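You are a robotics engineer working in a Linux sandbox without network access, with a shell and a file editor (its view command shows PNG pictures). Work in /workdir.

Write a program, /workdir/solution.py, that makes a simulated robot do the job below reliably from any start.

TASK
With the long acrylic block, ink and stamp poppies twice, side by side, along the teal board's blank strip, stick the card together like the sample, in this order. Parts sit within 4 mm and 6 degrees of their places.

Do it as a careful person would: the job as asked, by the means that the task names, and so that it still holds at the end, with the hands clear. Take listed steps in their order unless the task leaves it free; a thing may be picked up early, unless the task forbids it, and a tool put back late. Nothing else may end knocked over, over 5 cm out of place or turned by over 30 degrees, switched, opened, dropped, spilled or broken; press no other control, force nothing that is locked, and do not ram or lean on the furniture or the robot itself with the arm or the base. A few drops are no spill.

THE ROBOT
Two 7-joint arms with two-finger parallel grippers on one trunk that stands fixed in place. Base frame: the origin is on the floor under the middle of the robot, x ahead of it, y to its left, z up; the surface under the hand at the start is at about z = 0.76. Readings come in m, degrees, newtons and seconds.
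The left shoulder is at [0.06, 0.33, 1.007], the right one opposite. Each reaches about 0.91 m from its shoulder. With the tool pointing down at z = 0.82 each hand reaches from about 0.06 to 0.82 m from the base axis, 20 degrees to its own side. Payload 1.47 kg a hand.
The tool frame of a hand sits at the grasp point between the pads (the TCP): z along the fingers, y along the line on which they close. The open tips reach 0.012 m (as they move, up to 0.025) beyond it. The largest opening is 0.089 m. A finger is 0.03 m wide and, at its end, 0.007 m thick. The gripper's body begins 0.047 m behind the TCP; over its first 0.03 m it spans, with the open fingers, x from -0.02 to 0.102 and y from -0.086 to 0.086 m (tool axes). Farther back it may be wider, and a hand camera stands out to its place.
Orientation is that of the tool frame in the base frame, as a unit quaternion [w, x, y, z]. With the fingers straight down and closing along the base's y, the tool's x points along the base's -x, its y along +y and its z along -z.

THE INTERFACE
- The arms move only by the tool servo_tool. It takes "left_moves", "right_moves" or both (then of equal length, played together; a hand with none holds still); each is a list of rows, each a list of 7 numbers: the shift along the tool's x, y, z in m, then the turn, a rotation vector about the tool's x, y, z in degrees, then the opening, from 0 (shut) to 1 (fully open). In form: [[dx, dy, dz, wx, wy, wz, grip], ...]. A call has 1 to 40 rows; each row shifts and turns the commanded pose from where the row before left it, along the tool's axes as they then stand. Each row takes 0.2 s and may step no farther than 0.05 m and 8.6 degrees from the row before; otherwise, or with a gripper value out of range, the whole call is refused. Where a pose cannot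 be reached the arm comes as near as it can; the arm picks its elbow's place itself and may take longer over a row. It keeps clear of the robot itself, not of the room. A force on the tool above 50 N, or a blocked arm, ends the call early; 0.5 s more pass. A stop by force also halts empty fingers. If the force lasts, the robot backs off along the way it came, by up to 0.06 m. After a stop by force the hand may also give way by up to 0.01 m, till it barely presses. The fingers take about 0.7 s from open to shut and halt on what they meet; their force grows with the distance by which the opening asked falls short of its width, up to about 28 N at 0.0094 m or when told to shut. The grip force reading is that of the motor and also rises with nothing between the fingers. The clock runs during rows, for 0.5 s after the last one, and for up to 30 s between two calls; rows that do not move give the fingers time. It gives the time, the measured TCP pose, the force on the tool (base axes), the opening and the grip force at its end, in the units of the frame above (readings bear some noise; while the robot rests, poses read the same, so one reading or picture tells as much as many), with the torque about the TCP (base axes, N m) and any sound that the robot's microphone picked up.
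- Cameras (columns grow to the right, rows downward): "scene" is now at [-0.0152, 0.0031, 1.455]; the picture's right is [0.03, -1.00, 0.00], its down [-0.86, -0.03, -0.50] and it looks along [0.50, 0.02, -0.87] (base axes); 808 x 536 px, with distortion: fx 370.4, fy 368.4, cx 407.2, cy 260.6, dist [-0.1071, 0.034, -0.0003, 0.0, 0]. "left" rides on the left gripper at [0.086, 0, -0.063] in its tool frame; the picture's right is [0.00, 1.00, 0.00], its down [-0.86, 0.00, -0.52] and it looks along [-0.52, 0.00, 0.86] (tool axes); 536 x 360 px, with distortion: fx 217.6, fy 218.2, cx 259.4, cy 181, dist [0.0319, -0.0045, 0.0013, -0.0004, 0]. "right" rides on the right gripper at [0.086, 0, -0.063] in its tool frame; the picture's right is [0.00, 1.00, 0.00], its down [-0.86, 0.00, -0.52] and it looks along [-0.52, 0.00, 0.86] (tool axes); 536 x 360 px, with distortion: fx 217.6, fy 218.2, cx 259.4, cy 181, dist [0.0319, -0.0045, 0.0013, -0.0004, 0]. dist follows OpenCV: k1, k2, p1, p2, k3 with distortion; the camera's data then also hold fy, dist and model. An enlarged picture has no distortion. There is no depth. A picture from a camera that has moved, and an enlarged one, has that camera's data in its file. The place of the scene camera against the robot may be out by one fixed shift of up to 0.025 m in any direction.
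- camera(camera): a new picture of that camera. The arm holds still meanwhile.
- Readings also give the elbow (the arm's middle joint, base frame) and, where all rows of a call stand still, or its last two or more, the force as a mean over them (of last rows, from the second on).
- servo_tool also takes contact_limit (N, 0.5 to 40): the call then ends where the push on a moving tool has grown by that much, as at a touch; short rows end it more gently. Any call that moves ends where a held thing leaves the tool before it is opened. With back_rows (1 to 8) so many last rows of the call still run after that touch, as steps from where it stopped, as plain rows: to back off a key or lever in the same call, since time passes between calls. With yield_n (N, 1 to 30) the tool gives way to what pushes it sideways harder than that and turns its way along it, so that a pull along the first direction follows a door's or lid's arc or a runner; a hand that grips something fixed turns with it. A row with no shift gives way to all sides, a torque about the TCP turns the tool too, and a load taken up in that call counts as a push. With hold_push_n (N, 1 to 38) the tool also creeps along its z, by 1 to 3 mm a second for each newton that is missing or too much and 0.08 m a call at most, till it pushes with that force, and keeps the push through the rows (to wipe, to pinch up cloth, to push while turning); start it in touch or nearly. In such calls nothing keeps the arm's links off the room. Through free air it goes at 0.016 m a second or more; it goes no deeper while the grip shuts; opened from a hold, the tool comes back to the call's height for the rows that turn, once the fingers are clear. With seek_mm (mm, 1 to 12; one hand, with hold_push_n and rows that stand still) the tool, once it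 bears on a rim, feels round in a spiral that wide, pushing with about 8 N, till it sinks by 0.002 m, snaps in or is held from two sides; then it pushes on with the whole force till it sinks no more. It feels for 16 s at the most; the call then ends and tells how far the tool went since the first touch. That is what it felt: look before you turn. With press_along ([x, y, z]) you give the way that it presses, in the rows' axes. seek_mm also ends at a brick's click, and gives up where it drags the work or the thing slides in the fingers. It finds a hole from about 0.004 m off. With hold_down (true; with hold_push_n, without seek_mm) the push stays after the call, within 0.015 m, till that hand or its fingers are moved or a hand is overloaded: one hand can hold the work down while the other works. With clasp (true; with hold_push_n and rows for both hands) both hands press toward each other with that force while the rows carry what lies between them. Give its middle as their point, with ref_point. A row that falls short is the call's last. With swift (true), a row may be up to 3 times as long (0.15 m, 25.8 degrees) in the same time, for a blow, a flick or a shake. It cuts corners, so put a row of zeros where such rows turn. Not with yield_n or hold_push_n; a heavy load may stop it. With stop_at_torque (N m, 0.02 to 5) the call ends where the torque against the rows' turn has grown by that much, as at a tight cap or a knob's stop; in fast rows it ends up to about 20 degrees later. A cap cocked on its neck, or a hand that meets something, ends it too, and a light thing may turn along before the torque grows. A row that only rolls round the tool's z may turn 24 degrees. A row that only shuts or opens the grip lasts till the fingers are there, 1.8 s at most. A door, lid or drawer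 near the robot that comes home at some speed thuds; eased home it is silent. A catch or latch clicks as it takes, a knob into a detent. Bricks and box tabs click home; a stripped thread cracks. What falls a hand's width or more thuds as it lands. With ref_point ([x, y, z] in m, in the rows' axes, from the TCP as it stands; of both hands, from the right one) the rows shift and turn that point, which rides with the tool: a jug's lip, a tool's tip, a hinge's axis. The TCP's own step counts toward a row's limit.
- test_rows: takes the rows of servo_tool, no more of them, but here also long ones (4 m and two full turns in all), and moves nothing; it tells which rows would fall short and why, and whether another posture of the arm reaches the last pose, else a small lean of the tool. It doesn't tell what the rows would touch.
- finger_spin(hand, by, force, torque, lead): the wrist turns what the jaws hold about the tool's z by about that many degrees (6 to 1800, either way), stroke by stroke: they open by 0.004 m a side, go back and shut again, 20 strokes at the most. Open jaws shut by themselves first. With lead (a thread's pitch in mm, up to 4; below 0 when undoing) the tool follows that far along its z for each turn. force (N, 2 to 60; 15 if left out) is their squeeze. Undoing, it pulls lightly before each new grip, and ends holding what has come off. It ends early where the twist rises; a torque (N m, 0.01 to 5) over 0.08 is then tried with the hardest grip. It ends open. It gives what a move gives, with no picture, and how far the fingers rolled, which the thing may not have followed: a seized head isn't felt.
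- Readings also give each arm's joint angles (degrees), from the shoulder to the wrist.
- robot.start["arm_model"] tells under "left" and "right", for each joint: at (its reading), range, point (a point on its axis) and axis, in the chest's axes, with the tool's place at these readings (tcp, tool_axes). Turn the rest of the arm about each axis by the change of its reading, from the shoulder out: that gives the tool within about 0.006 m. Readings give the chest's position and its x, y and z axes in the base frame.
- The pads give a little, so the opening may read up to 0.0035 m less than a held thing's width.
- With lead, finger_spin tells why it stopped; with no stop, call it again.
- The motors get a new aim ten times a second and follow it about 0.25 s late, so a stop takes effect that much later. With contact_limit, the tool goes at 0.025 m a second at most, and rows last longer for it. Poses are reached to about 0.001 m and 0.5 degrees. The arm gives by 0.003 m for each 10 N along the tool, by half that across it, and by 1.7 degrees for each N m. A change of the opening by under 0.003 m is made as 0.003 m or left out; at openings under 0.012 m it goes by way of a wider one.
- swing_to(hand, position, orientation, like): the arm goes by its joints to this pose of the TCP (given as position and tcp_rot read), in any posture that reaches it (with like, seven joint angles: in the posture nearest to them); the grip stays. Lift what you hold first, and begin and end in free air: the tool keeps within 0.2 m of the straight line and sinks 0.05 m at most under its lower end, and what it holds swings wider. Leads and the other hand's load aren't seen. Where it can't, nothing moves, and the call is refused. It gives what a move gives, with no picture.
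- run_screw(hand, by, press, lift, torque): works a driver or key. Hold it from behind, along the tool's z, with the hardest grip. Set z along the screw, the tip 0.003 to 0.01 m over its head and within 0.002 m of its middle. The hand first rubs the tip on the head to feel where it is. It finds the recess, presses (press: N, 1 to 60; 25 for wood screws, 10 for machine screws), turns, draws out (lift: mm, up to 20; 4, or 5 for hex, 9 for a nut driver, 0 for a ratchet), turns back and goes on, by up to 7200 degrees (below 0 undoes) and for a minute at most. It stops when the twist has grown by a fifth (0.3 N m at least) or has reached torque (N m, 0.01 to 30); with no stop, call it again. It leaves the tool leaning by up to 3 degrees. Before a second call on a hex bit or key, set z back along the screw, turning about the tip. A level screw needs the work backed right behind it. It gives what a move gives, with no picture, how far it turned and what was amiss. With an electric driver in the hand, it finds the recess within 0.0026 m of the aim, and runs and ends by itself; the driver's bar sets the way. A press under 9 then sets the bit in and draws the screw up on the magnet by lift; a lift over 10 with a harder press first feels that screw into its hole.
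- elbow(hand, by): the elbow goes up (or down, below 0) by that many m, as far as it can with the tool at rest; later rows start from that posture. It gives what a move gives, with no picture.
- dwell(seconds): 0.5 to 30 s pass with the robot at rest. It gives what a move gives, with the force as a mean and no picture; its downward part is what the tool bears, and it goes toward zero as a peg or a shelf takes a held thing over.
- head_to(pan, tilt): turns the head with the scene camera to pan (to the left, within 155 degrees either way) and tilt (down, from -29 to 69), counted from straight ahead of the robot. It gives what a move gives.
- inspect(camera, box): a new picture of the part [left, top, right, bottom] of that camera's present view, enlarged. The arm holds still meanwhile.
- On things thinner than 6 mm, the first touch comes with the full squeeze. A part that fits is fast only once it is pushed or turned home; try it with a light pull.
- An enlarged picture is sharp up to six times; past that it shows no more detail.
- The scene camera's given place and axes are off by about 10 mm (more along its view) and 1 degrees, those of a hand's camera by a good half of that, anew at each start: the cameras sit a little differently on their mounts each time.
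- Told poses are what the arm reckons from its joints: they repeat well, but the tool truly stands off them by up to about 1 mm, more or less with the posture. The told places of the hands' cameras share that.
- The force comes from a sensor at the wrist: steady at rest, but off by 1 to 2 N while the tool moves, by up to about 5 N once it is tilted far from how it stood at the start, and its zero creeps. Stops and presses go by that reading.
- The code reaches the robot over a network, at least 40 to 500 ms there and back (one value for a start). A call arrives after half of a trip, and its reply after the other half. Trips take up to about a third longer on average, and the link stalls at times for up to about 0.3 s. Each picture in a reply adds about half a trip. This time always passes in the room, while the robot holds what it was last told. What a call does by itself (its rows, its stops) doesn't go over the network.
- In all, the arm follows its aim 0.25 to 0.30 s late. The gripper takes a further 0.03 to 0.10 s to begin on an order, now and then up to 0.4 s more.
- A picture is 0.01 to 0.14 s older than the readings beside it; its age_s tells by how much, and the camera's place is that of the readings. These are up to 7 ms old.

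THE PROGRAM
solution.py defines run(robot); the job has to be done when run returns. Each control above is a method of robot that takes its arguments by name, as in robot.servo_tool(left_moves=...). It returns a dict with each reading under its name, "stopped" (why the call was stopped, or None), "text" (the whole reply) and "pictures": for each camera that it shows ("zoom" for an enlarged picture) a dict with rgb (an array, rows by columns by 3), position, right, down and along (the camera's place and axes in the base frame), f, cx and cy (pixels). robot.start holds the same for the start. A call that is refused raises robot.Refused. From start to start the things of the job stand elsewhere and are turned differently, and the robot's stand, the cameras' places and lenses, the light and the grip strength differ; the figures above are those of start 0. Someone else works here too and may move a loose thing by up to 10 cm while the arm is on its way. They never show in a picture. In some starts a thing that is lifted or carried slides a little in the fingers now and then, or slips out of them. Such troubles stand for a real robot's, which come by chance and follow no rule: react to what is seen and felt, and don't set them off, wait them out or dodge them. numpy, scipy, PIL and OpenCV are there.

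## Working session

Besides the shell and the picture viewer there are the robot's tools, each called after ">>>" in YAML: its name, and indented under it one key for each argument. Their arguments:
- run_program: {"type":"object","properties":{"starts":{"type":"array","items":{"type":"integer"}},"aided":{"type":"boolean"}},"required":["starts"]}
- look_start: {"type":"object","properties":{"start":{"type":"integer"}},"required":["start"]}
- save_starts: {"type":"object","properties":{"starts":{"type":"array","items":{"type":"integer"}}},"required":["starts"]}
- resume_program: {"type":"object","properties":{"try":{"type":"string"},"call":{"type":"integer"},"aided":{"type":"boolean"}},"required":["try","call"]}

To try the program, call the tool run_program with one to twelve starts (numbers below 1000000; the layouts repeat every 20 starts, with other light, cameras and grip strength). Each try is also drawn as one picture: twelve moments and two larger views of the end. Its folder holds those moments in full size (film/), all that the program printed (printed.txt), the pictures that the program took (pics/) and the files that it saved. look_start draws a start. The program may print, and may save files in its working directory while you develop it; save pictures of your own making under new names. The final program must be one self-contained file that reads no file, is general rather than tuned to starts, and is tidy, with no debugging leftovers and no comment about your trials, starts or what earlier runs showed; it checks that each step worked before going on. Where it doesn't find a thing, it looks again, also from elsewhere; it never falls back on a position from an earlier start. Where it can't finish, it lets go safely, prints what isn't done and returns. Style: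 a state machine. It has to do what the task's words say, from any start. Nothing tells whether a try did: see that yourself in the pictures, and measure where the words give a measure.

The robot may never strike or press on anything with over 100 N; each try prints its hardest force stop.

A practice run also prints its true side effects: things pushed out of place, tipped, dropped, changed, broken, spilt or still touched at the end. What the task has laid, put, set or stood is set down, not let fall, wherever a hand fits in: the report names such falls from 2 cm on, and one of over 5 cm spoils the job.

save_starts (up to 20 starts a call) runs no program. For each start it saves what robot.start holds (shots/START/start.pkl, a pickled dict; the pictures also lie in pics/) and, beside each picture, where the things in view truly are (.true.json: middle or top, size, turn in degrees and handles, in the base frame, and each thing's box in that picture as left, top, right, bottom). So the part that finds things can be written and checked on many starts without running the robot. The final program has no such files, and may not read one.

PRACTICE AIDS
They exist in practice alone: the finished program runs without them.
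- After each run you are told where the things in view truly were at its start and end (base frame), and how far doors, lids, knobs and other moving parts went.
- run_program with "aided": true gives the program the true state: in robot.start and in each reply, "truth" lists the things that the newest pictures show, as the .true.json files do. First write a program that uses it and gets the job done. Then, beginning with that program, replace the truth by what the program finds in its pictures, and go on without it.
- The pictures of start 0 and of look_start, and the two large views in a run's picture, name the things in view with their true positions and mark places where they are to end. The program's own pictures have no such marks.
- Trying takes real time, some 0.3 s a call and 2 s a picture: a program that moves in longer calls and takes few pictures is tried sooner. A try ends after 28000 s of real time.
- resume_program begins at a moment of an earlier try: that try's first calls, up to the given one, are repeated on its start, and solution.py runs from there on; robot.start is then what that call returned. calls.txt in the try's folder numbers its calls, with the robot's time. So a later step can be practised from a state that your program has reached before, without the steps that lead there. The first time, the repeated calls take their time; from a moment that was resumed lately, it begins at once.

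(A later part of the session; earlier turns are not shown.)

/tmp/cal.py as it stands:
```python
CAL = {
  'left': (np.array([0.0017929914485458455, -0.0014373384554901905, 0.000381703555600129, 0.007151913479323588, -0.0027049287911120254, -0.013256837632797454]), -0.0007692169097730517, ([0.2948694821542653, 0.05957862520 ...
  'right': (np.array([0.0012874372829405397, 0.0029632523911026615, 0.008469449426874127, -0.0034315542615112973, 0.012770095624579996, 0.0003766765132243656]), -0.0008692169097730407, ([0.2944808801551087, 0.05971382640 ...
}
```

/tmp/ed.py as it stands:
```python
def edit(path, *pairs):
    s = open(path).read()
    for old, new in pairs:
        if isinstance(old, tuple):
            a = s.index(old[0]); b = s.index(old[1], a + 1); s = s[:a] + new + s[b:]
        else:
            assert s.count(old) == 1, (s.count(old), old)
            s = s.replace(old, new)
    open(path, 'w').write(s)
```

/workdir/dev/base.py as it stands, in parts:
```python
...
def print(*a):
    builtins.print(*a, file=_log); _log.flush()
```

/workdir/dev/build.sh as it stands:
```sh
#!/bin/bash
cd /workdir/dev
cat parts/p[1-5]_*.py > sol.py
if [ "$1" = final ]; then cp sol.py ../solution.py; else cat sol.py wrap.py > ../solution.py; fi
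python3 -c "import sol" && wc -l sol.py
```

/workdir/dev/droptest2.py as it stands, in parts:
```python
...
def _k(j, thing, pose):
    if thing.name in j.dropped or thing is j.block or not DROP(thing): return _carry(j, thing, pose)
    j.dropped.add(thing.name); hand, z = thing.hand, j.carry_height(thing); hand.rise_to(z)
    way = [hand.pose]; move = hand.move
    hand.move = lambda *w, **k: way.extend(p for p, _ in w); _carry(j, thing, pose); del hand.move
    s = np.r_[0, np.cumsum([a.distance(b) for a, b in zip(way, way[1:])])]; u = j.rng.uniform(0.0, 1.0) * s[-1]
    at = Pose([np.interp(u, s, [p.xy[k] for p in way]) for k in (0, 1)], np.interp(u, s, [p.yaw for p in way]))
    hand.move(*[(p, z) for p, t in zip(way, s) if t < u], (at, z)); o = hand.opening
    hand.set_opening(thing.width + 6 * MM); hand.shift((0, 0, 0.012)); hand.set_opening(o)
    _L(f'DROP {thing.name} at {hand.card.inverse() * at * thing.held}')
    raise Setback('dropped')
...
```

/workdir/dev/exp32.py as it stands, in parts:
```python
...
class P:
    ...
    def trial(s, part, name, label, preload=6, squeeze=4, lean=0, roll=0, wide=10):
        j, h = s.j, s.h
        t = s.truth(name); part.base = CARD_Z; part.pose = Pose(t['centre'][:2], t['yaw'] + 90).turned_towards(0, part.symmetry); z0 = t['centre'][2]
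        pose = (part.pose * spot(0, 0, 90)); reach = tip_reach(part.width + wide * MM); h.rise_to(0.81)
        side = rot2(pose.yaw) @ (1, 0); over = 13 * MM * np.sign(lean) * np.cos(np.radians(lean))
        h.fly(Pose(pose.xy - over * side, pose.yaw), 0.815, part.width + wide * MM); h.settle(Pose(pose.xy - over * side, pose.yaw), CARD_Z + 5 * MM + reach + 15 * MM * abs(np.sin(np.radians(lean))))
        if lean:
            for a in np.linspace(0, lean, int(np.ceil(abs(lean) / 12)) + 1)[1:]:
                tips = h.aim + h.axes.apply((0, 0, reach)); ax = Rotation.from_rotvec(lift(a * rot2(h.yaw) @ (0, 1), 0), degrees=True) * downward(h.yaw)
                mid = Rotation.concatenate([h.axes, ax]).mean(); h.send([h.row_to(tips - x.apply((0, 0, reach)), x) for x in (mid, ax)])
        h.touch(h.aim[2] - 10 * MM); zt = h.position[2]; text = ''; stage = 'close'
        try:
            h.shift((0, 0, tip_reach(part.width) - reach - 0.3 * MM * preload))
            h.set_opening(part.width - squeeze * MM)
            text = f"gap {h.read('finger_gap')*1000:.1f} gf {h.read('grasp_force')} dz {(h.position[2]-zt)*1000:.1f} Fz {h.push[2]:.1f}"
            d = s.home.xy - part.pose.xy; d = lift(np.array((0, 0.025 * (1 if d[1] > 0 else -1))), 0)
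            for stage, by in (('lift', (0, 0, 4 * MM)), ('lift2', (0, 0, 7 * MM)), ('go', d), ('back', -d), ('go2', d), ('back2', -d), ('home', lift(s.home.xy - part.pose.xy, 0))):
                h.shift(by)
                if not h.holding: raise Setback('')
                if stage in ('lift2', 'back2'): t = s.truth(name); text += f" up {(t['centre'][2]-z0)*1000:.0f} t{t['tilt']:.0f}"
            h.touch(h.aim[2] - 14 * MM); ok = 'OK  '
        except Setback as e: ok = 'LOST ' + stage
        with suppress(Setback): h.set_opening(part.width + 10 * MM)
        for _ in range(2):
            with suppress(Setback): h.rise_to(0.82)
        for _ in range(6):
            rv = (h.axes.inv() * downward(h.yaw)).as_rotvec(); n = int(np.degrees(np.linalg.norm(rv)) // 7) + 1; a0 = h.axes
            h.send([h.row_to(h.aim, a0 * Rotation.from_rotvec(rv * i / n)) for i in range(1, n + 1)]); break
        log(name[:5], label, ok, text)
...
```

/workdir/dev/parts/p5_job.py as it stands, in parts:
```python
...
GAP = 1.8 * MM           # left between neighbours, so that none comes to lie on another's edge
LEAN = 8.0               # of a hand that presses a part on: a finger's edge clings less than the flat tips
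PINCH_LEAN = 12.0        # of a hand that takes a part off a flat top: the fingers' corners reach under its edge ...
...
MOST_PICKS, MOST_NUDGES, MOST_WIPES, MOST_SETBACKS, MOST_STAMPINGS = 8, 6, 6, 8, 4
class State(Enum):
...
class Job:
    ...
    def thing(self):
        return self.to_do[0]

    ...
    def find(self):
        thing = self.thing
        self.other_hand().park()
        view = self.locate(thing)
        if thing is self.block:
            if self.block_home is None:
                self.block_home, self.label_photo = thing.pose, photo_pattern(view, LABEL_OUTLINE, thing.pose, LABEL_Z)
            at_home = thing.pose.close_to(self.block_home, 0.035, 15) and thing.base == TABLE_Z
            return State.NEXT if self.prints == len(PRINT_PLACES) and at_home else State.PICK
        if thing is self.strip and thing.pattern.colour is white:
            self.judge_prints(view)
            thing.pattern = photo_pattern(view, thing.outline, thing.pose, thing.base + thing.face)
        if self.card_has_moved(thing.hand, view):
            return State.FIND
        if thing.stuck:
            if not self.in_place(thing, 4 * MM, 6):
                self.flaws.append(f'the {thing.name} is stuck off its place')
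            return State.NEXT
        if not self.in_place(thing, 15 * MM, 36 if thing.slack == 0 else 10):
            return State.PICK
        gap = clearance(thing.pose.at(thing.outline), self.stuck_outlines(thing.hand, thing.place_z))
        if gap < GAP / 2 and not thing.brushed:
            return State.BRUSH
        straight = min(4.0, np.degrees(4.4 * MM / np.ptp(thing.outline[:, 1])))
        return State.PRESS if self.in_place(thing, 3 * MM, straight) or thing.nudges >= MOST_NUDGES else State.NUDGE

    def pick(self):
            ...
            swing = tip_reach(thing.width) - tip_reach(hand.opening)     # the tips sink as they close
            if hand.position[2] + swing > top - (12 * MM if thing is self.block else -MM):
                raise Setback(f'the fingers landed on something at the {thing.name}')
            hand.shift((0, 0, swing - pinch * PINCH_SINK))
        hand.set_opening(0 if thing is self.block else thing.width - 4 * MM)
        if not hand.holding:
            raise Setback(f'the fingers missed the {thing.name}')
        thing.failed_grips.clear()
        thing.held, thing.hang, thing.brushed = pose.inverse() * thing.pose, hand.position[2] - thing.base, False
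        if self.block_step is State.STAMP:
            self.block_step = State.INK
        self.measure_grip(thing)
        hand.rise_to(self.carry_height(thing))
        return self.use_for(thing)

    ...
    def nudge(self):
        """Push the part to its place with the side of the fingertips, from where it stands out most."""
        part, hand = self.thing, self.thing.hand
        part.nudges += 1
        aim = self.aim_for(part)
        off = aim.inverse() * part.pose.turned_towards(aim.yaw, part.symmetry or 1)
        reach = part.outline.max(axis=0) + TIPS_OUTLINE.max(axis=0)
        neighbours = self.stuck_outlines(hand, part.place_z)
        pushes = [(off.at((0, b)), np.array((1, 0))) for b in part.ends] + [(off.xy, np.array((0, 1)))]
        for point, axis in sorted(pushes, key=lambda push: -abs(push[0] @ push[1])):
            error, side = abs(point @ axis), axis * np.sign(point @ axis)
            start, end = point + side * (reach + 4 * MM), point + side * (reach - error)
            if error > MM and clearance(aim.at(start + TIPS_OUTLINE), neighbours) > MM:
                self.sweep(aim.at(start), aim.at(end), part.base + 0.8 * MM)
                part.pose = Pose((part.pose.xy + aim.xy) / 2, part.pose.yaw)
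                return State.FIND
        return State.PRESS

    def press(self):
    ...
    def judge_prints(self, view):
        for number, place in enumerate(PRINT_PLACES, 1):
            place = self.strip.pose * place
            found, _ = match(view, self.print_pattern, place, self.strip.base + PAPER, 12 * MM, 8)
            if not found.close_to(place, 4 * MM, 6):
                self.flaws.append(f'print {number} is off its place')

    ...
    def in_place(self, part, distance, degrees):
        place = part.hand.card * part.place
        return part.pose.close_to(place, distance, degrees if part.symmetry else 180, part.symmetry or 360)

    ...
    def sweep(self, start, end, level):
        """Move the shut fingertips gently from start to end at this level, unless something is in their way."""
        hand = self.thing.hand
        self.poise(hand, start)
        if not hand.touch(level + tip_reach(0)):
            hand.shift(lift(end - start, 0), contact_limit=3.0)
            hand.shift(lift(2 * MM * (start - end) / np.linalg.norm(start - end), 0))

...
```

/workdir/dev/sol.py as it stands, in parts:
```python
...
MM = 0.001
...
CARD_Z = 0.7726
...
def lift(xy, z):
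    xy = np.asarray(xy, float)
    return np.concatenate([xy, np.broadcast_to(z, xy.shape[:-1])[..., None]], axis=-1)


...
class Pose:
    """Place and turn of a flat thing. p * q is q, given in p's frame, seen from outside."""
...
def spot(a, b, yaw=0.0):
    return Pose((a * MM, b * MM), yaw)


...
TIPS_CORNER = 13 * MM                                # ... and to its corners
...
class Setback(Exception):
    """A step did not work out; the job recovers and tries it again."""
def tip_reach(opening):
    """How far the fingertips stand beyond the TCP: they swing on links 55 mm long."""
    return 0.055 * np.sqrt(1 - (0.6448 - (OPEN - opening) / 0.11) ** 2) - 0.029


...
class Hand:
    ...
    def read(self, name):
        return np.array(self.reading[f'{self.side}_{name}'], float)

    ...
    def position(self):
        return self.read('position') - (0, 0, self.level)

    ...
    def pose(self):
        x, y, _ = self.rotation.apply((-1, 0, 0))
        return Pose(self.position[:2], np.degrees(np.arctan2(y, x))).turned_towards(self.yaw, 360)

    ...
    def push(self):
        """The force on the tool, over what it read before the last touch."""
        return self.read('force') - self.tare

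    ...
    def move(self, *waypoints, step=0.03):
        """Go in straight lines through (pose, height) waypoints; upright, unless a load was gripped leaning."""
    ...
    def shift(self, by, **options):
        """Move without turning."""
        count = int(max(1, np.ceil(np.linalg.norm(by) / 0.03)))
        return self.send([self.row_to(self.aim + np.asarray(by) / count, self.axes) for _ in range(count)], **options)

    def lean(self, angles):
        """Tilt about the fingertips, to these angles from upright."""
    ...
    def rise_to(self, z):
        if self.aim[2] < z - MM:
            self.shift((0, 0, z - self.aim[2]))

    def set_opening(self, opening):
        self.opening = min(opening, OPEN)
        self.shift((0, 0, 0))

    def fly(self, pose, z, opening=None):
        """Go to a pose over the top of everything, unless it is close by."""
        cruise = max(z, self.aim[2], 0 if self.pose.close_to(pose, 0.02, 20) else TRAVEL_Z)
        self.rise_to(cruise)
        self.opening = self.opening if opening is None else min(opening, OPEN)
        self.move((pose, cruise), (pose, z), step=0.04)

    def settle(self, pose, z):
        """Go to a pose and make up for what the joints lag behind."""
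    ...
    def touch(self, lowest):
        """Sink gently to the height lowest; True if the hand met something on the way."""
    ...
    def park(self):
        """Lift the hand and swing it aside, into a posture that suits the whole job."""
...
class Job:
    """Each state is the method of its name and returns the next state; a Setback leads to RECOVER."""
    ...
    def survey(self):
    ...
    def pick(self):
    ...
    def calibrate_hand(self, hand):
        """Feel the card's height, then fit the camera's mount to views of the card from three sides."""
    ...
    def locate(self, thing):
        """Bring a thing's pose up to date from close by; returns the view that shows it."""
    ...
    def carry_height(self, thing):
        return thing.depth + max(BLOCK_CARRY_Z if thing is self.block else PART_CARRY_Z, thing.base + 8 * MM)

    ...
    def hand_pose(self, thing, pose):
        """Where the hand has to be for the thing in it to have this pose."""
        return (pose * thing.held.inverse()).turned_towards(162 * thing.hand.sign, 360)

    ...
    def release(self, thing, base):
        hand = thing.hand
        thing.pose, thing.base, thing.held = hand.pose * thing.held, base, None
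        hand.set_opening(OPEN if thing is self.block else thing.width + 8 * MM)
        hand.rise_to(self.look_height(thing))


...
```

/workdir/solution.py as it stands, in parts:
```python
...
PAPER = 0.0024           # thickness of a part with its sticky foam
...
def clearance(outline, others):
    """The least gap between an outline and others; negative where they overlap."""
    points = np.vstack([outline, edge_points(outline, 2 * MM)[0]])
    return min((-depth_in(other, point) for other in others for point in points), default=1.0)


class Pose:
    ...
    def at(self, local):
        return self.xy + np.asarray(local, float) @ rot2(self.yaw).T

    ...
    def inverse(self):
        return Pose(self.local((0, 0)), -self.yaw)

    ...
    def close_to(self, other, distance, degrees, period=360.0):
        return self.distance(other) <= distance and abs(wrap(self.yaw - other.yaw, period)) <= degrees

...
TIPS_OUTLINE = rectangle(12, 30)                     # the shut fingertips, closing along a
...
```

```bash
cd /workdir; for s in 5 7; do echo "=== $s"; awk "/^DROP red poppy's/{p=1} p" runs/075_start$s/log.txt | grep -v "lift \|None q\|true \(red\|green\|blank\|orange\|teal\|cream\|sample\)" | awk '/^PICK/{p=1} p' | cut -c1-135 | head -48; done
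```

```text
=== 5
PICK red poppy's centre call 832 t 1026.1 cpu 87
   settle off [-0.2, -0.4, -0.2] yaw -0.1 n 835 j7 -94.0
   touch True at [466.8, 199.5, 798.5] tip 772.6 low 795.9 F [-0.2, 0.5, 0.2]
   open 8.0 gap 11.5 gf 17.4 at [465.8, 199.8, 798.5] F [-3.1, 0.6, 1.4]
   pic 169 call 841
   see red poppy's centre (467.8,198.8,0.0) q 0.58 near (465.8,199.8,0.0) base 771.0 card (21.1,89.2,-0.1)
   held (-0.4,-2.2,-75.0) hang 27.5 gap 11.5 gf 17.4
      true black poppy centre: (466, 199, 790, -86, 0)
LAY red poppy's centre call 842 t 1036.2 cpu 87
   STOP 843 stopped in row 3 (left hand): the held thing left the tool; the commanded pose is now the measured one
      true black poppy centre: (476, 196, 777, -100, 94)
   SETBACK lay stopped in row 3 (left hand): the held thing left the tool; the commanded pose is now the measured one
RECOVER red poppy's centre call 843 t 1037.2 cpu 87
   pic 170 call 847
   pic 171 call 849
   pic 172 call 851
   pic 173 call 854
   pic 174 call 855
   see red poppy's centre (392.8,70.8,0.3) q 0.82 near (466.1,151.1,0.3) base 771.0 card (-54.3,-38.5,0.1)
   pic 175 call 857
   pic 176 call 860
FIND red poppy's centre call 860 t 1058.6 cpu 90
   pic 177 call 862
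   pic 178 call 865
   pic 179 call 867
   pic 180 call 869
   pic 181 call 872
   pic 182 call 873
   see red poppy's centre (392.8,71.1,0.3) q 0.82 near (392.8,70.8,0.3) base 771.0 card (-54.3,-38.3,0.1)
   pic 183 call 875
   pic 184 call 878
   pic 185 call 881
   pic 186 call 884
   pic 187 call 886
   pic 188 call 888
   pic 189 call 891
   pic 190 call 892
   see red poppy's centre (392.8,71.1,0.3) q 0.82 near (392.8,71.1,0.3) base 771.0 card (-54.3,-38.3,0.1)
   pic 191 call 894
   pic 192 call 897
   pic 193 call 900
   pic 194 call 903
   pic 195 call 905
   pic 196 call 907
   pic 197 call 910
   pic 198 call 911
   see red poppy's centre (392.8,70.8,0.3) q 0.82 near (392.8,71.1,0.3) base 771.0 card (-54.3,-38.5,0.1)
   pic 199 call 913
=== 7
PICK red poppy's centre call 783 t 983.6 cpu 85
   settle off [0.7, -0.2, -0.5] yaw -0.0 n 788 j7 -62.8
   touch True at [356.3, 197.8, 797.2] tip 771.3 low 795.9 F [0.4, 0.8, 0.4]
      true black poppy centre: (356, 198, 773, -90, 0)
   open 8.0 gap 11.5 gf 15.5 at [356.3, 197.8, 797.2] F [0.7, 1.0, 0.2]
   pic 166 call 793
   held (0.0,0.0,-90.0) hang 26.2 gap 11.5 gf 15.5
      true black poppy centre: (356, 198, 790, -90, 0)
      true black poppy centre: (300, 7, 777, -91, 0)
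LAY red poppy's centre call 794 t 994.9 cpu 85
      true black poppy centre: (359, 39, 789, -91, 0)
   STOP 796 stopped in row 2 (left hand): the held thing left the tool; the commanded pose is now the measured one
      true black poppy centre: (294, 43, 777, -159, 180)
   SETBACK lay stopped in row 2 (left hand): the held thing left the tool; the commanded pose is now the measured one
RECOVER red poppy's centre call 796 t 998.3 cpu 85
   pic 167 call 800
   see red poppy's centre (292.5,52.7,0.5) q 0.85 near (301.6,38.7,0.5) base 760.0 card (-49.1,-6.3,-0.0)
   see red poppy's centre (292.9,45.5,0.5) q 0.87 near (301.6,38.7,0.5) base 772.6 card (-48.8,-13.5,-0.0)
   see red poppy's centre (293.1,42.2,0.5) q 0.88 near (301.6,38.7,0.5) base 778.8 card (-48.6,-16.7,-0.0)
   pic 168 call 802
   pic 169 call 805
   see red poppy's centre (293.1,44.8,0.5) q 0.89 near (293.1,42.2,0.5) base 772.6 card (-48.6,-14.1,-0.0)
   see red poppy's centre (293.1,45.8,0.5) q 0.87 near (293.1,42.2,0.5) base 772.6 card (-48.6,-13.1,-0.0)
   see red poppy's centre (293.1,43.9,0.5) q 0.89 near (293.1,42.2,0.5) base 775.0 card (-48.6,-15.0,-0.0)
   see red poppy's centre (293.1,44.5,0.5) q 0.88 near (293.1,42.2,0.5) base 775.0 card (-48.6,-14.5,-0.0)
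   see red poppy's centre (293.1,42.5,0.5) q 0.90 near (293.1,42.2,0.5) base 778.8 card (-48.6,-16.5,-0.0)
   see red poppy's centre (293.1,42.0,0.5) q 0.88 near (293.1,42.2,0.5) base 778.8 card (-48.6,-17.0,-0.0)
   see red poppy's centre (293.1,41.6,0.5) q 0.90 near (293.1,42.2,0.5) base 781.2 card (-48.6,-17.4,-0.0)
   see red poppy's centre (293.1,40.5,0.5) q 0.89 near (293.1,42.2,0.5) base 781.2 card (-48.6,-18.4,-0.0)
FIND red poppy's centre call 805 t 1006.6 cpu 86
   pic 170 call 808
   see red poppy's centre (293.5,41.6,0.5) q 0.88 near (293.1,42.0,0.5) base 778.8 card (-48.2,-17.3,-0.0)
   cardfit (341.1,59.5,0.5) rel (-0.4,0.1,0.0)
NUDGE red poppy's centre call 808 t 1010.2 cpu 86
   aim (-40.5,-20.9,0.0)
   open 0.0 gap 0.0 gf 22.4 at [292.7, 41.9, 836.9] F [0.2, 0.9, 0.1]
   settle off [0.1, -0.3, -0.1] yaw 0.1 n 810 j7 -37.1
   touch False at [277.3, 41.6, 804.6] tip 779.3 low 804.9 F [0.4, -0.5, -0.4]
      true black poppy centre: (300, 44, 777, -158, 180)
   sweep [11.3, 0.1, 0.0] stop False at [-52.4, -17.1] z 779.3 F [-0.3, -0.5, -0.3]
      true black poppy centre: (297, 44, 777, -158, 179)
FIND red poppy's centre call 813 t 1015.8 cpu 86
      true black poppy centre: (292, 43, 806, -130, 114)
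      true black poppy centre: (315, 41, 804, -116, 112)
      true black poppy centre: (300, 7, 777, -91, 0)
   pic 171 call 816
      true black poppy centre: (315, 41, 908, -156, 113)
      true black poppy centre: (315, 11, 908, -122, 111)
```

```bash
cd /workdir; awk "/^DROP red poppy at/{p=1} p" runs/075_start3/log.txt | head -24 | cut -c1-140;  grep -n "true red paper" runs/075_start3/log.txt | tail -5
```

```text
DROP red poppy at (-5.8,-21.0,0.0)
   SETBACK lay dropped
RECOVER red poppy call 762 t 1192.8 cpu 122
      true red paper poppy: (431, 134, 801, -74, 87)
      true red paper poppy: (431, 133, 905, -74, 87)
      true red paper poppy: (430, 106, 905, -92, 87)
   pic 152 call 766
   see red poppy None q 0.59 near (438.3,137.5,0.1) base 760.0
   see red poppy None q 0.56 near (438.3,137.5,0.1) base 772.6
   see red poppy None q 0.56 near (438.3,137.5,0.1) base 778.8
      true red paper poppy: (470, 26, 905, -92, 87)
   pic 153 call 768
   see red poppy None q 0.49 near (438.3,137.5,0.1) base 760.0
   see red poppy None q 0.49 near (438.3,137.5,0.1) base 772.6
   see red poppy None q 0.50 near (438.3,137.5,0.1) base 778.8
      true red paper poppy: (470, 196, 905, -92, 87)
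   pic 154 call 770
   see red poppy None q 0.11 near (438.3,137.5,0.1) base 760.0
   see red poppy None q 0.22 near (438.3,137.5,0.1) base 772.6
   see red poppy None q 0.38 near (438.3,137.5,0.1) base 778.8
      true red paper poppy: (342, 249, 1044, -92, 87)
      true red paper poppy: (342, 498, 1046, -92, 87)
   pic 155 call 773
   pic 156 call 774
1308:      true red paper poppy: (418, 157, 860, -59, 98)
1310:      true red paper poppy: (417, 157, 860, -60, 98)
1320:      true red paper poppy: (410, 178, 799, -63, 99)
1322:      true red paper poppy: (410, 178, 799, -61, 99)
1329:      true red paper poppy: (427, 178, 776, 113, 0)
```

```bash
cd /workdir/dev; cat mkexp.sh; cat > exp33.py <<'EOF'

out = open('exp.txt', 'w')
def log(*a): print(*a, file=out, flush=True)
class P:
    def __init__(s, robot):
        s.robot = robot; s.j = j = Job(robot); j.survey(); j.calibrate_hand(j.left); s.h = j.left
        for p in j.parts: p.pose = s.h.card * p.stand
    def truth(s, name, xy):
        ts = [t for t in s.robot.camera(camera='left')['truth'] if t['name'] == name]
        return min(ts, key=lambda t: np.linalg.norm(np.array(t['centre'][:2]) - xy))
    def put(s, part, ab):
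        j, h = s.j, s.h; j.to_do = [part]; j.locate(part); j.pick()
        h.move((j.hand_pose(part, h.card * spot(*ab)), j.carry_height(part))); h.touch(CARD_Z + part.depth - 3 * MM); j.release(part, CARD_Z); s.home = h.card * spot(*ab)
    def trial(s, part, name, label, sink=1.8, lean=0, squeeze=4):
        j, h = s.j, s.h
        t = s.truth(name, part.pose.xy); z0 = t['centre'][2]
        if abs(t.get('tilt') or 0) > 20 or z0 > 0.777: log('tumbled'); return False
        part.pose = Pose(t['centre'][:2], 0); pose = part.pose * spot(0, 0, 90); top = CARD_Z + 5 * MM + tip_reach(part.width)
        h.fly(pose, top + 0.02, part.width + 12 * MM); h.settle(pose * Pose((-0.8 * TIPS_CORNER * bool(lean), 0)), top + 6 * MM)
        if lean: h.lean((0, lean))
        h.touch(top - 9 * MM); zt = h.position[2]; text = ''; stage = 'close'
        try:
            h.shift((0, 0, tip_reach(part.width) - tip_reach(h.opening) - sink * MM))
            h.set_opening(part.width - squeeze * MM)
            text = f"gap {h.read('finger_gap')*1000:.1f} gf {h.read('grasp_force')} dz {(h.position[2]-zt)*1000:.1f} Fz {h.push[2]:.1f}"
            d = np.array((0, 0.04, 0)); z1 = h.position[2]
            for stage, by in (('lift', (0, 0, 6 * MM)), ('go', d), ('back', -d), ('go2', d), ('back2', -d), ('home', lift(s.home.xy - part.pose.xy, 0))):
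                h.shift(by)
                if not h.holding: raise Setback('')
                if stage in ('lift', 'back2'): t = s.truth(name, h.position[:2]); text += f" slid {(h.position[2]-z1-t['centre'][2]+z0)*1000:.1f} t{t['tilt']:.0f}"
            h.touch(h.aim[2] - 10 * MM); ok = 'OK  '
        except Setback as e: ok = 'LOST ' + stage
        with suppress(Setback): h.set_opening(part.width + 10 * MM)
        for _ in range(2):
            with suppress(Setback): h.rise_to(0.82)
        part.pose = s.home; log(label, ok, text); return True
def run(robot):
    x = P(robot)
    for k, ab in ((6, (-25, 0)), (7, (22, 0))):
        part = x.j.parts[k]; x.put(part, ab)
        for label, kw in 3 * (('lean12', dict(lean=12)), ('sink', {}), ('lean6', dict(lean=6)), ('plain', dict(sink=0))):
            if not x.trial(part, 'black poppy centre', label, **kw): break
    x.h.park()
EOF
cat sol.py exp33.py > ../solution.py
```

```text
#!/bin/bash
# mkexp.sh runs/NNN_startK exp.py
cd /workdir
cat dev/parts/p[1-5]_*.py > dev/sol.py
python3 - "$1" > /tmp/cal.py <<'PY'
import pickle,sys,numpy as np
c=pickle.load(open(sys.argv[1]+'/cal.pkl','rb'))
print('CAL = {')
for k,(f,l,card) in c.items(): print(f'  {k!r}: (np.array({f.tolist()}), {float(l)}, ({card[0].tolist()}, {card[1]})),')
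print('}')
PY
cat dev/sol.py /tmp/cal.py "$2" > solution.py
```

>>> run_program:
  starts: [5,7]
  aided: true

```text
start 5: the program ran to its end; ended at 527 s after 542 calls; force stops 1, the hardest at 53 N; side effects: none; picture: runs/076_start5/film.png
truly, at the start (base frame, m): long acrylic block middle [0.677, -0.235, 0.772], turned 105.0 degrees; blank strip middle [0.437, -0.062, 0.78], turned -90.0 degrees; red dotted border middle [0.515, -0.062, 0.78], turned -90.0 degrees; red dotted border middle [0.557, -0.062, 0.78], turned -90.0 degrees; green banner middle [0.553, 0.27, 0.78], turned -90.0 degrees; red paper poppy middle [0.493, 0.308, 0.78], turned -90.0 degrees; orange paper poppy middle [0.493, 0.236, 0.78], turned -90.0 degrees; black poppy centre middle [0.429, 0.308, 0.781], turned -90.0 degrees; black poppy centre middle [0.429, 0.236, 0.781], turned -90.0 degrees; sample card easel middle [0.554, 0.11, 0.831], turned -90.0 degrees; cream card base middle [0.445, 0.11, 0.772], turned -90.0 degrees; teal layout board middle [0.485, 0.11, 0.769], turned -90.0 degrees; black ink pad middle [0.525, -0.235, 0.769], turned -10.0 degrees; poppy field cling stamp middle [0.677, -0.235, 0.762], turned -75.0 degrees
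truly, at the end (base frame, m): long acrylic block middle [0.677, -0.235, 0.772], turned 105.0 degrees; blank strip middle [0.437, -0.062, 0.78], turned -90.0 degrees; red dotted border middle [0.515, -0.062, 0.78], turned -90.0 degrees; red dotted border middle [0.557, -0.062, 0.78], turned -90.0 degrees; green banner middle [0.553, 0.27, 0.78], turned -90.0 degrees; red paper poppy middle [0.493, 0.308, 0.78], turned -90.0 degrees; orange paper poppy middle [0.493, 0.236, 0.78], turned -90.0 degrees; black poppy centre middle [0.469, 0.11, 0.777], turned -100.0 degrees; black poppy centre middle [0.418, 0.091, 0.777], turned -89.0 degrees; stamp cleaner spray trigger middle [0.648, -0.57, 0.94], turned to -0.0 degrees (shut 0.0, open 20.0); stamp cleaner spray middle [0.675, -0.585, 0.872], turned -30.0 degrees; black ink pad middle [0.525, -0.235, 0.769], turned -10.0 degrees
truly, parts that move: stamp cleaner spray trigger turns from 0 (shut) to 20 (open) degrees: -0 at the start, -0 to -0 on the way, -0 at the end

start 7: the program ran to its end; ended at 551 s after 552 calls; force stops 0; side effects: none; picture: runs/076_start7/film.png
truly, at the start (base frame, m): long acrylic block middle [0.592, -0.325, 0.772], turned 92.0 degrees; blank strip middle [0.337, -0.112, 0.78], turned -90.0 degrees; red dotted border middle [0.415, -0.112, 0.78], turned -90.0 degrees; red dotted border middle [0.457, -0.112, 0.78], turned -90.0 degrees; green banner middle [0.453, 0.22, 0.78], turned -90.0 degrees; red paper poppy middle [0.393, 0.258, 0.78], turned -90.0 degrees; orange paper poppy middle [0.393, 0.186, 0.78], turned -90.0 degrees; black poppy centre middle [0.329, 0.258, 0.781], turned -90.0 degrees; black poppy centre middle [0.329, 0.186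, 0.781], turned -90.0 degrees; sample card easel middle [0.454, 0.06, 0.831], turned -90.0 degrees; teal layout board middle [0.385, 0.06, 0.769], turned -90.0 degrees; cream card base middle [0.345, 0.06, 0.772], turned -90.0 degrees; grid paper middle [0.686, 0.098, 0.763], its own corners [[0.547, 0.314, 0.763], [0.546, -0.118, 0.763], [0.825, -0.119, 0.763], [0.826, 0.313, 0.763]], 100% lying open; folded white card base middle [0.704, 0.122, 0.764], its own corners [[0.653, 0.192, 0.765], [0.653, 0.052, 0.765], [0.653, 0.052, 0.764], [0.653, 0.192, 0.764]], 52% lying open; poppy stamp case lid middle [0.749, 0.3, 0.777], turned to -0.0 degrees (shut 0.0, open 184.0); black ink pad middle [0.408, -0.281, 0.769], turned -5.0 degrees
truly, at the end (base frame, m): long acrylic block middle [0.592, -0.325, 0.772], turned 92.0 degrees; blank strip middle [0.337, -0.112, 0.78], turned -90.0 degrees; red dotted border middle [0.415, -0.112, 0.78], turned -90.0 degrees; red dotted border middle [0.457, -0.112, 0.78], turned -90.0 degrees; green banner middle [0.452, 0.22, 0.78], turned -90.0 degrees; red paper poppy middle [0.392, 0.258, 0.78], turned -90.0 degrees; orange paper poppy middle [0.392, 0.186, 0.78], turned -90.0 degrees; black poppy centre middle [0.367, 0.06, 0.775], turned -89.0 degrees; black poppy centre middle [0.319, 0.058, 0.775], turned -98.0 degrees; stamp cleaner spray trigger middle [0.548, -0.62, 0.94], turned to -0.0 degrees (shut 0.0, open 20.0); stamp cleaner spray middle [0.575, -0.635, 0.872], turned -30.0 degrees; black ink pad middle [0.408, -0.281, 0.769], turned -5.0 degrees; stamp scrub pad middle [0.595, -0.5, 0.767], turned -93.0 degrees; plate of the stamping platform middle [0.626, 0.62, 0.775], turned to -0.2 degrees (shut 0.0,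 open 108.0); butterfly cling stamp middle [0.63, 0.62, 0.77], turned 90.0 degrees; poppy field cling stamp middle [0.592, -0.325, 0.762], turned -88.0 degrees
truly, parts that move: poppy stamp case lid turns from 0 (shut) to 184 (open) degrees: -0 at the start, -0 to -0 on the way, -0 at the end; plate of the stamping platform turns from 0 (shut) to 108 (open) degrees: -0.2 at the start, -0.2 to -0.2 on the way, -0.2 at the end; stamp cleaner spray trigger turns from 0 (shut) to 20 (open) degrees: -0 at the start, -0 to -0 on the way, -0 at the end
```

```bash
cd /workdir; for f in runs/076_start*/exp.txt; do echo $f; sort -s -k1,1 $f; done
```

```text
runs/076_start5/exp.txt
lean12 OK   gap 11.5 gf 17.8 dz -0.4 Fz 3.9 slid 0.0 t0 slid 0.1 t0
lean12 OK   gap 11.5 gf 16.8 dz -0.1 Fz 4.6 slid -0.4 t0 slid 0.0 t0
lean12 LOST close 
lean12 LOST lift gap 11.5 gf 17.9 dz -0.2 Fz 4.2
lean12 OK   gap 11.2 gf 18.7 dz 0.1 Fz 4.0 slid -0.4 t1 slid -0.1 t1
lean12 LOST lift gap 9.9 gf 17.7 dz 0.7 Fz 5.9
lean6 OK   gap 11.5 gf 16.6 dz -0.1 Fz 4.3 slid 0.7 t0 slid 0.4 t0
lean6 OK   gap 11.5 gf 16.6 dz -0.1 Fz 3.9 slid 0.1 t0 slid -0.1 t0
lean6 OK   gap 11.5 gf 16.8 dz -0.2 Fz 3.9 slid 0.3 t0 slid 0.4 t1
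lean6 OK   gap 11.5 gf 16.4 dz -0.2 Fz 3.9 slid -0.1 t0 slid 0.2 t0
lean6 OK   gap 11.5 gf 17.4 dz -0.2 Fz 4.3 slid 0.1 t1 slid -0.2 t1
lean6 LOST back2 gap 11.5 gf 16.3 dz -0.1 Fz 3.9 slid 0.1 t1
plain OK   gap 11.5 gf 17.1 dz 0.1 Fz 0.1 slid -0.4 t1 slid -0.5 t1
plain OK   gap 11.5 gf 16.7 dz 0.1 Fz -0.1 slid -0.3 t0 slid 0.2 t0
plain OK   gap 11.5 gf 17.3 dz -0.1 Fz -0.1 slid -0.3 t1 slid 0.1 t1
plain OK   gap 11.5 gf 18.5 dz 0.2 Fz -0.3 slid -0.5 t1 slid -0.1 t1
plain OK   gap 11.5 gf 17.1 dz 0.3 Fz -0.1 slid 0.2 t1 slid 0.3 t1
plain OK   gap 11.5 gf 18.4 dz 0.2 Fz 0.1 slid -0.3 t1 slid 0.0 t1
sink OK   gap 11.5 gf 15.8 dz -0.4 Fz 3.8 slid 0.4 t0 slid 0.4 t0
sink OK   gap 11.5 gf 16.9 dz 0.2 Fz 5.0 slid -0.1 t0 slid -0.5 t0
sink OK   gap 11.5 gf 18.1 dz 0.1 Fz 3.4 slid -0.0 t1 slid -0.0 t1
sink OK   gap 11.5 gf 18.1 dz -0.1 Fz 3.2 slid 0.2 t1 slid 0.2 t1
sink OK   gap 11.5 gf 17.7 dz -0.1 Fz 4.2 slid 0.2 t0 slid -0.3 t0
sink OK   gap 11.5 gf 18.1 dz -0.1 Fz 4.3 slid -0.3 t0 slid -0.3 t0
runs/076_start7/exp.txt
lean12 OK   gap 11.5 gf 16.2 dz 0.0 Fz 5.6 slid 0.6 t0 slid -0.4 t0
lean12 OK   gap 11.5 gf 15.7 dz -0.1 Fz 5.2 slid 0.2 t0 slid -0.3 t0
lean12 OK   gap 11.5 gf 16.2 dz -0.1 Fz 5.2 slid 0.2 t0 slid -0.1 t0
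lean12 LOST lift gap 1.1 gf 0.2 dz 3.2 Fz 9.5
lean12 OK   gap 11.5 gf 16.2 dz -0.1 Fz 4.7 slid 0.3 t0 slid 0.2 t0
lean12 OK   gap 11.5 gf 15.7 dz -1.4 Fz 1.2 slid 1.3 t0 slid 1.4 t0
lean6 OK   gap 11.5 gf 15.8 dz -0.1 Fz 4.1 slid 0.1 t0 slid 0.4 t0
lean6 LOST back gap 11.5 gf 15.8 dz 0.0 Fz 4.6 slid 0.0 t0
lean6 OK   gap 11.5 gf 15.4 dz 0.4 Fz 5.3 slid -0.3 t0 slid -0.2 t0
lean6 OK   gap 11.5 gf 15.9 dz -0.2 Fz 4.6 slid 0.2 t0 slid 0.2 t0
lean6 OK   gap 11.5 gf 16.4 dz 0.1 Fz 4.4 slid -0.1 t0 slid -0.5 t0
lean6 OK   gap 11.5 gf 16.2 dz 0.0 Fz 4.1 slid 0.0 t0 slid -0.6 t0
plain OK   gap 11.5 gf 16.6 dz 0.2 Fz -0.6 slid 0.7 t0 slid -0.5 t0
plain OK   gap 11.5 gf 15.8 dz 0.1 Fz -0.4 slid -0.4 t0 slid 0.7 t0
plain OK   gap 11.5 gf 15.9 dz 0.2 Fz 0.4 slid 0.2 t0 slid -0.2 t0
plain OK   gap 11.5 gf 16.1 dz 0.2 Fz -0.2 slid -0.1 t0 slid 0.1 t0
plain OK   gap 11.5 gf 15.6 dz 0.1 Fz -0.3 slid 0.5 t0 slid 0.3 t0
plain OK   gap 11.5 gf 15.7 dz 0.1 Fz -0.3 slid -0.3 t0 slid -0.4 t0
sink OK   gap 11.5 gf 16.5 dz -0.1 Fz 5.2 slid -0.0 t0 slid 0.9 t1
sink OK   gap 11.5 gf 16.4 dz -0.5 Fz 2.9 slid 0.0 t0 slid -0.2 t0
sink LOST back2 gap 11.5 gf 16.1 dz -0.1 Fz 5.4 slid 0.1 t0
sink OK   gap 11.5 gf 16.3 dz -0.2 Fz 5.4 slid 0.4 t0 slid 0.2 t0
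sink OK   gap 11.5 gf 16.3 dz -0.1 Fz 4.6 slid -0.2 t0 slid 0.1 t0
sink OK   gap 11.5 gf 16.3 dz -1.3 Fz 3.6 slid 1.1 t0 slid 1.3 t0
```

```bash
cd /workdir/dev/parts; PYTHONPATH=.. python3 - <<'EOF'
from ed import edit
edit('p5_job.py',
("""LEAN = 8.0 ""","""TOLERANCE = 4 * MM, 6    # of a place, in distance and turn
LEAN = 8.0 """),
("if not self.in_place(thing, 4 * MM, 6):","if not self.in_place(thing, *TOLERANCE):"),
("if not found.close_to(place, 4 * MM, 6):","if not found.close_to(place, *TOLERANCE):"),
("return State.PRESS if self.in_place(thing, 3 * MM, straight) or thing.nudges >= MOST_NUDGES else State.NUDGE",
 "return State.PRESS if self.in_place(thing, 3 * MM, straight) else State.NUDGE"),
("""        thing.held, thing.hang, thing.brushed = pose.inverse() * thing.pose, hand.position[2] - thing.base, False
""","""        thing.held, thing.hang = pose.inverse() * thing.pose, hand.position[2] - thing.base
        thing.brushed, thing.nudges = False, 0
"""),
("""        pushes = [(off.at((0, b))""","""        on_neighbour = clearance(part.pose.at(part.outline), neighbours) < -MM
        pushes = [(off.at((0, b))"""),
("""            if error > MM and clearance(aim.at(start + TIPS_OUTLINE), neighbours) > MM:
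                self.sweep(aim.at(start), aim.at(end), part.base + 0.8 * MM)
                part.pose = Pose((part.pose.xy + aim.xy) / 2, part.pose.yaw)
                return State.FIND
        return State.PRESS
""","""            room = clearance(aim.at(start + TIPS_OUTLINE), neighbours) > MM
            if error > MM and (room or on_neighbour) and part.nudges <= MOST_NUDGES:
                self.sweep(aim.at(start), aim.at(end), (part.base if room else part.place_z + PAPER) + 0.8 * MM)
                part.pose = Pose((part.pose.xy + aim.xy) / 2, part.pose.yaw)
                return State.FIND
        return State.PRESS if self.in_place(part, *TOLERANCE) else State.PICK
"""),
)
EOF
cd ..; ./build.sh; sed -i 's/u = j.rng.uniform(0.0, 1.0) \* s\[-1\]/u = j.rng.uniform(LOW, 1.0) * s[-1]/' droptest2.py; (echo 'SEED = 2; LOW = 0.72; DROP = lambda t: True'; cat droptest2.py) >> ../solution.py
```

```text
1397 sol.py
```

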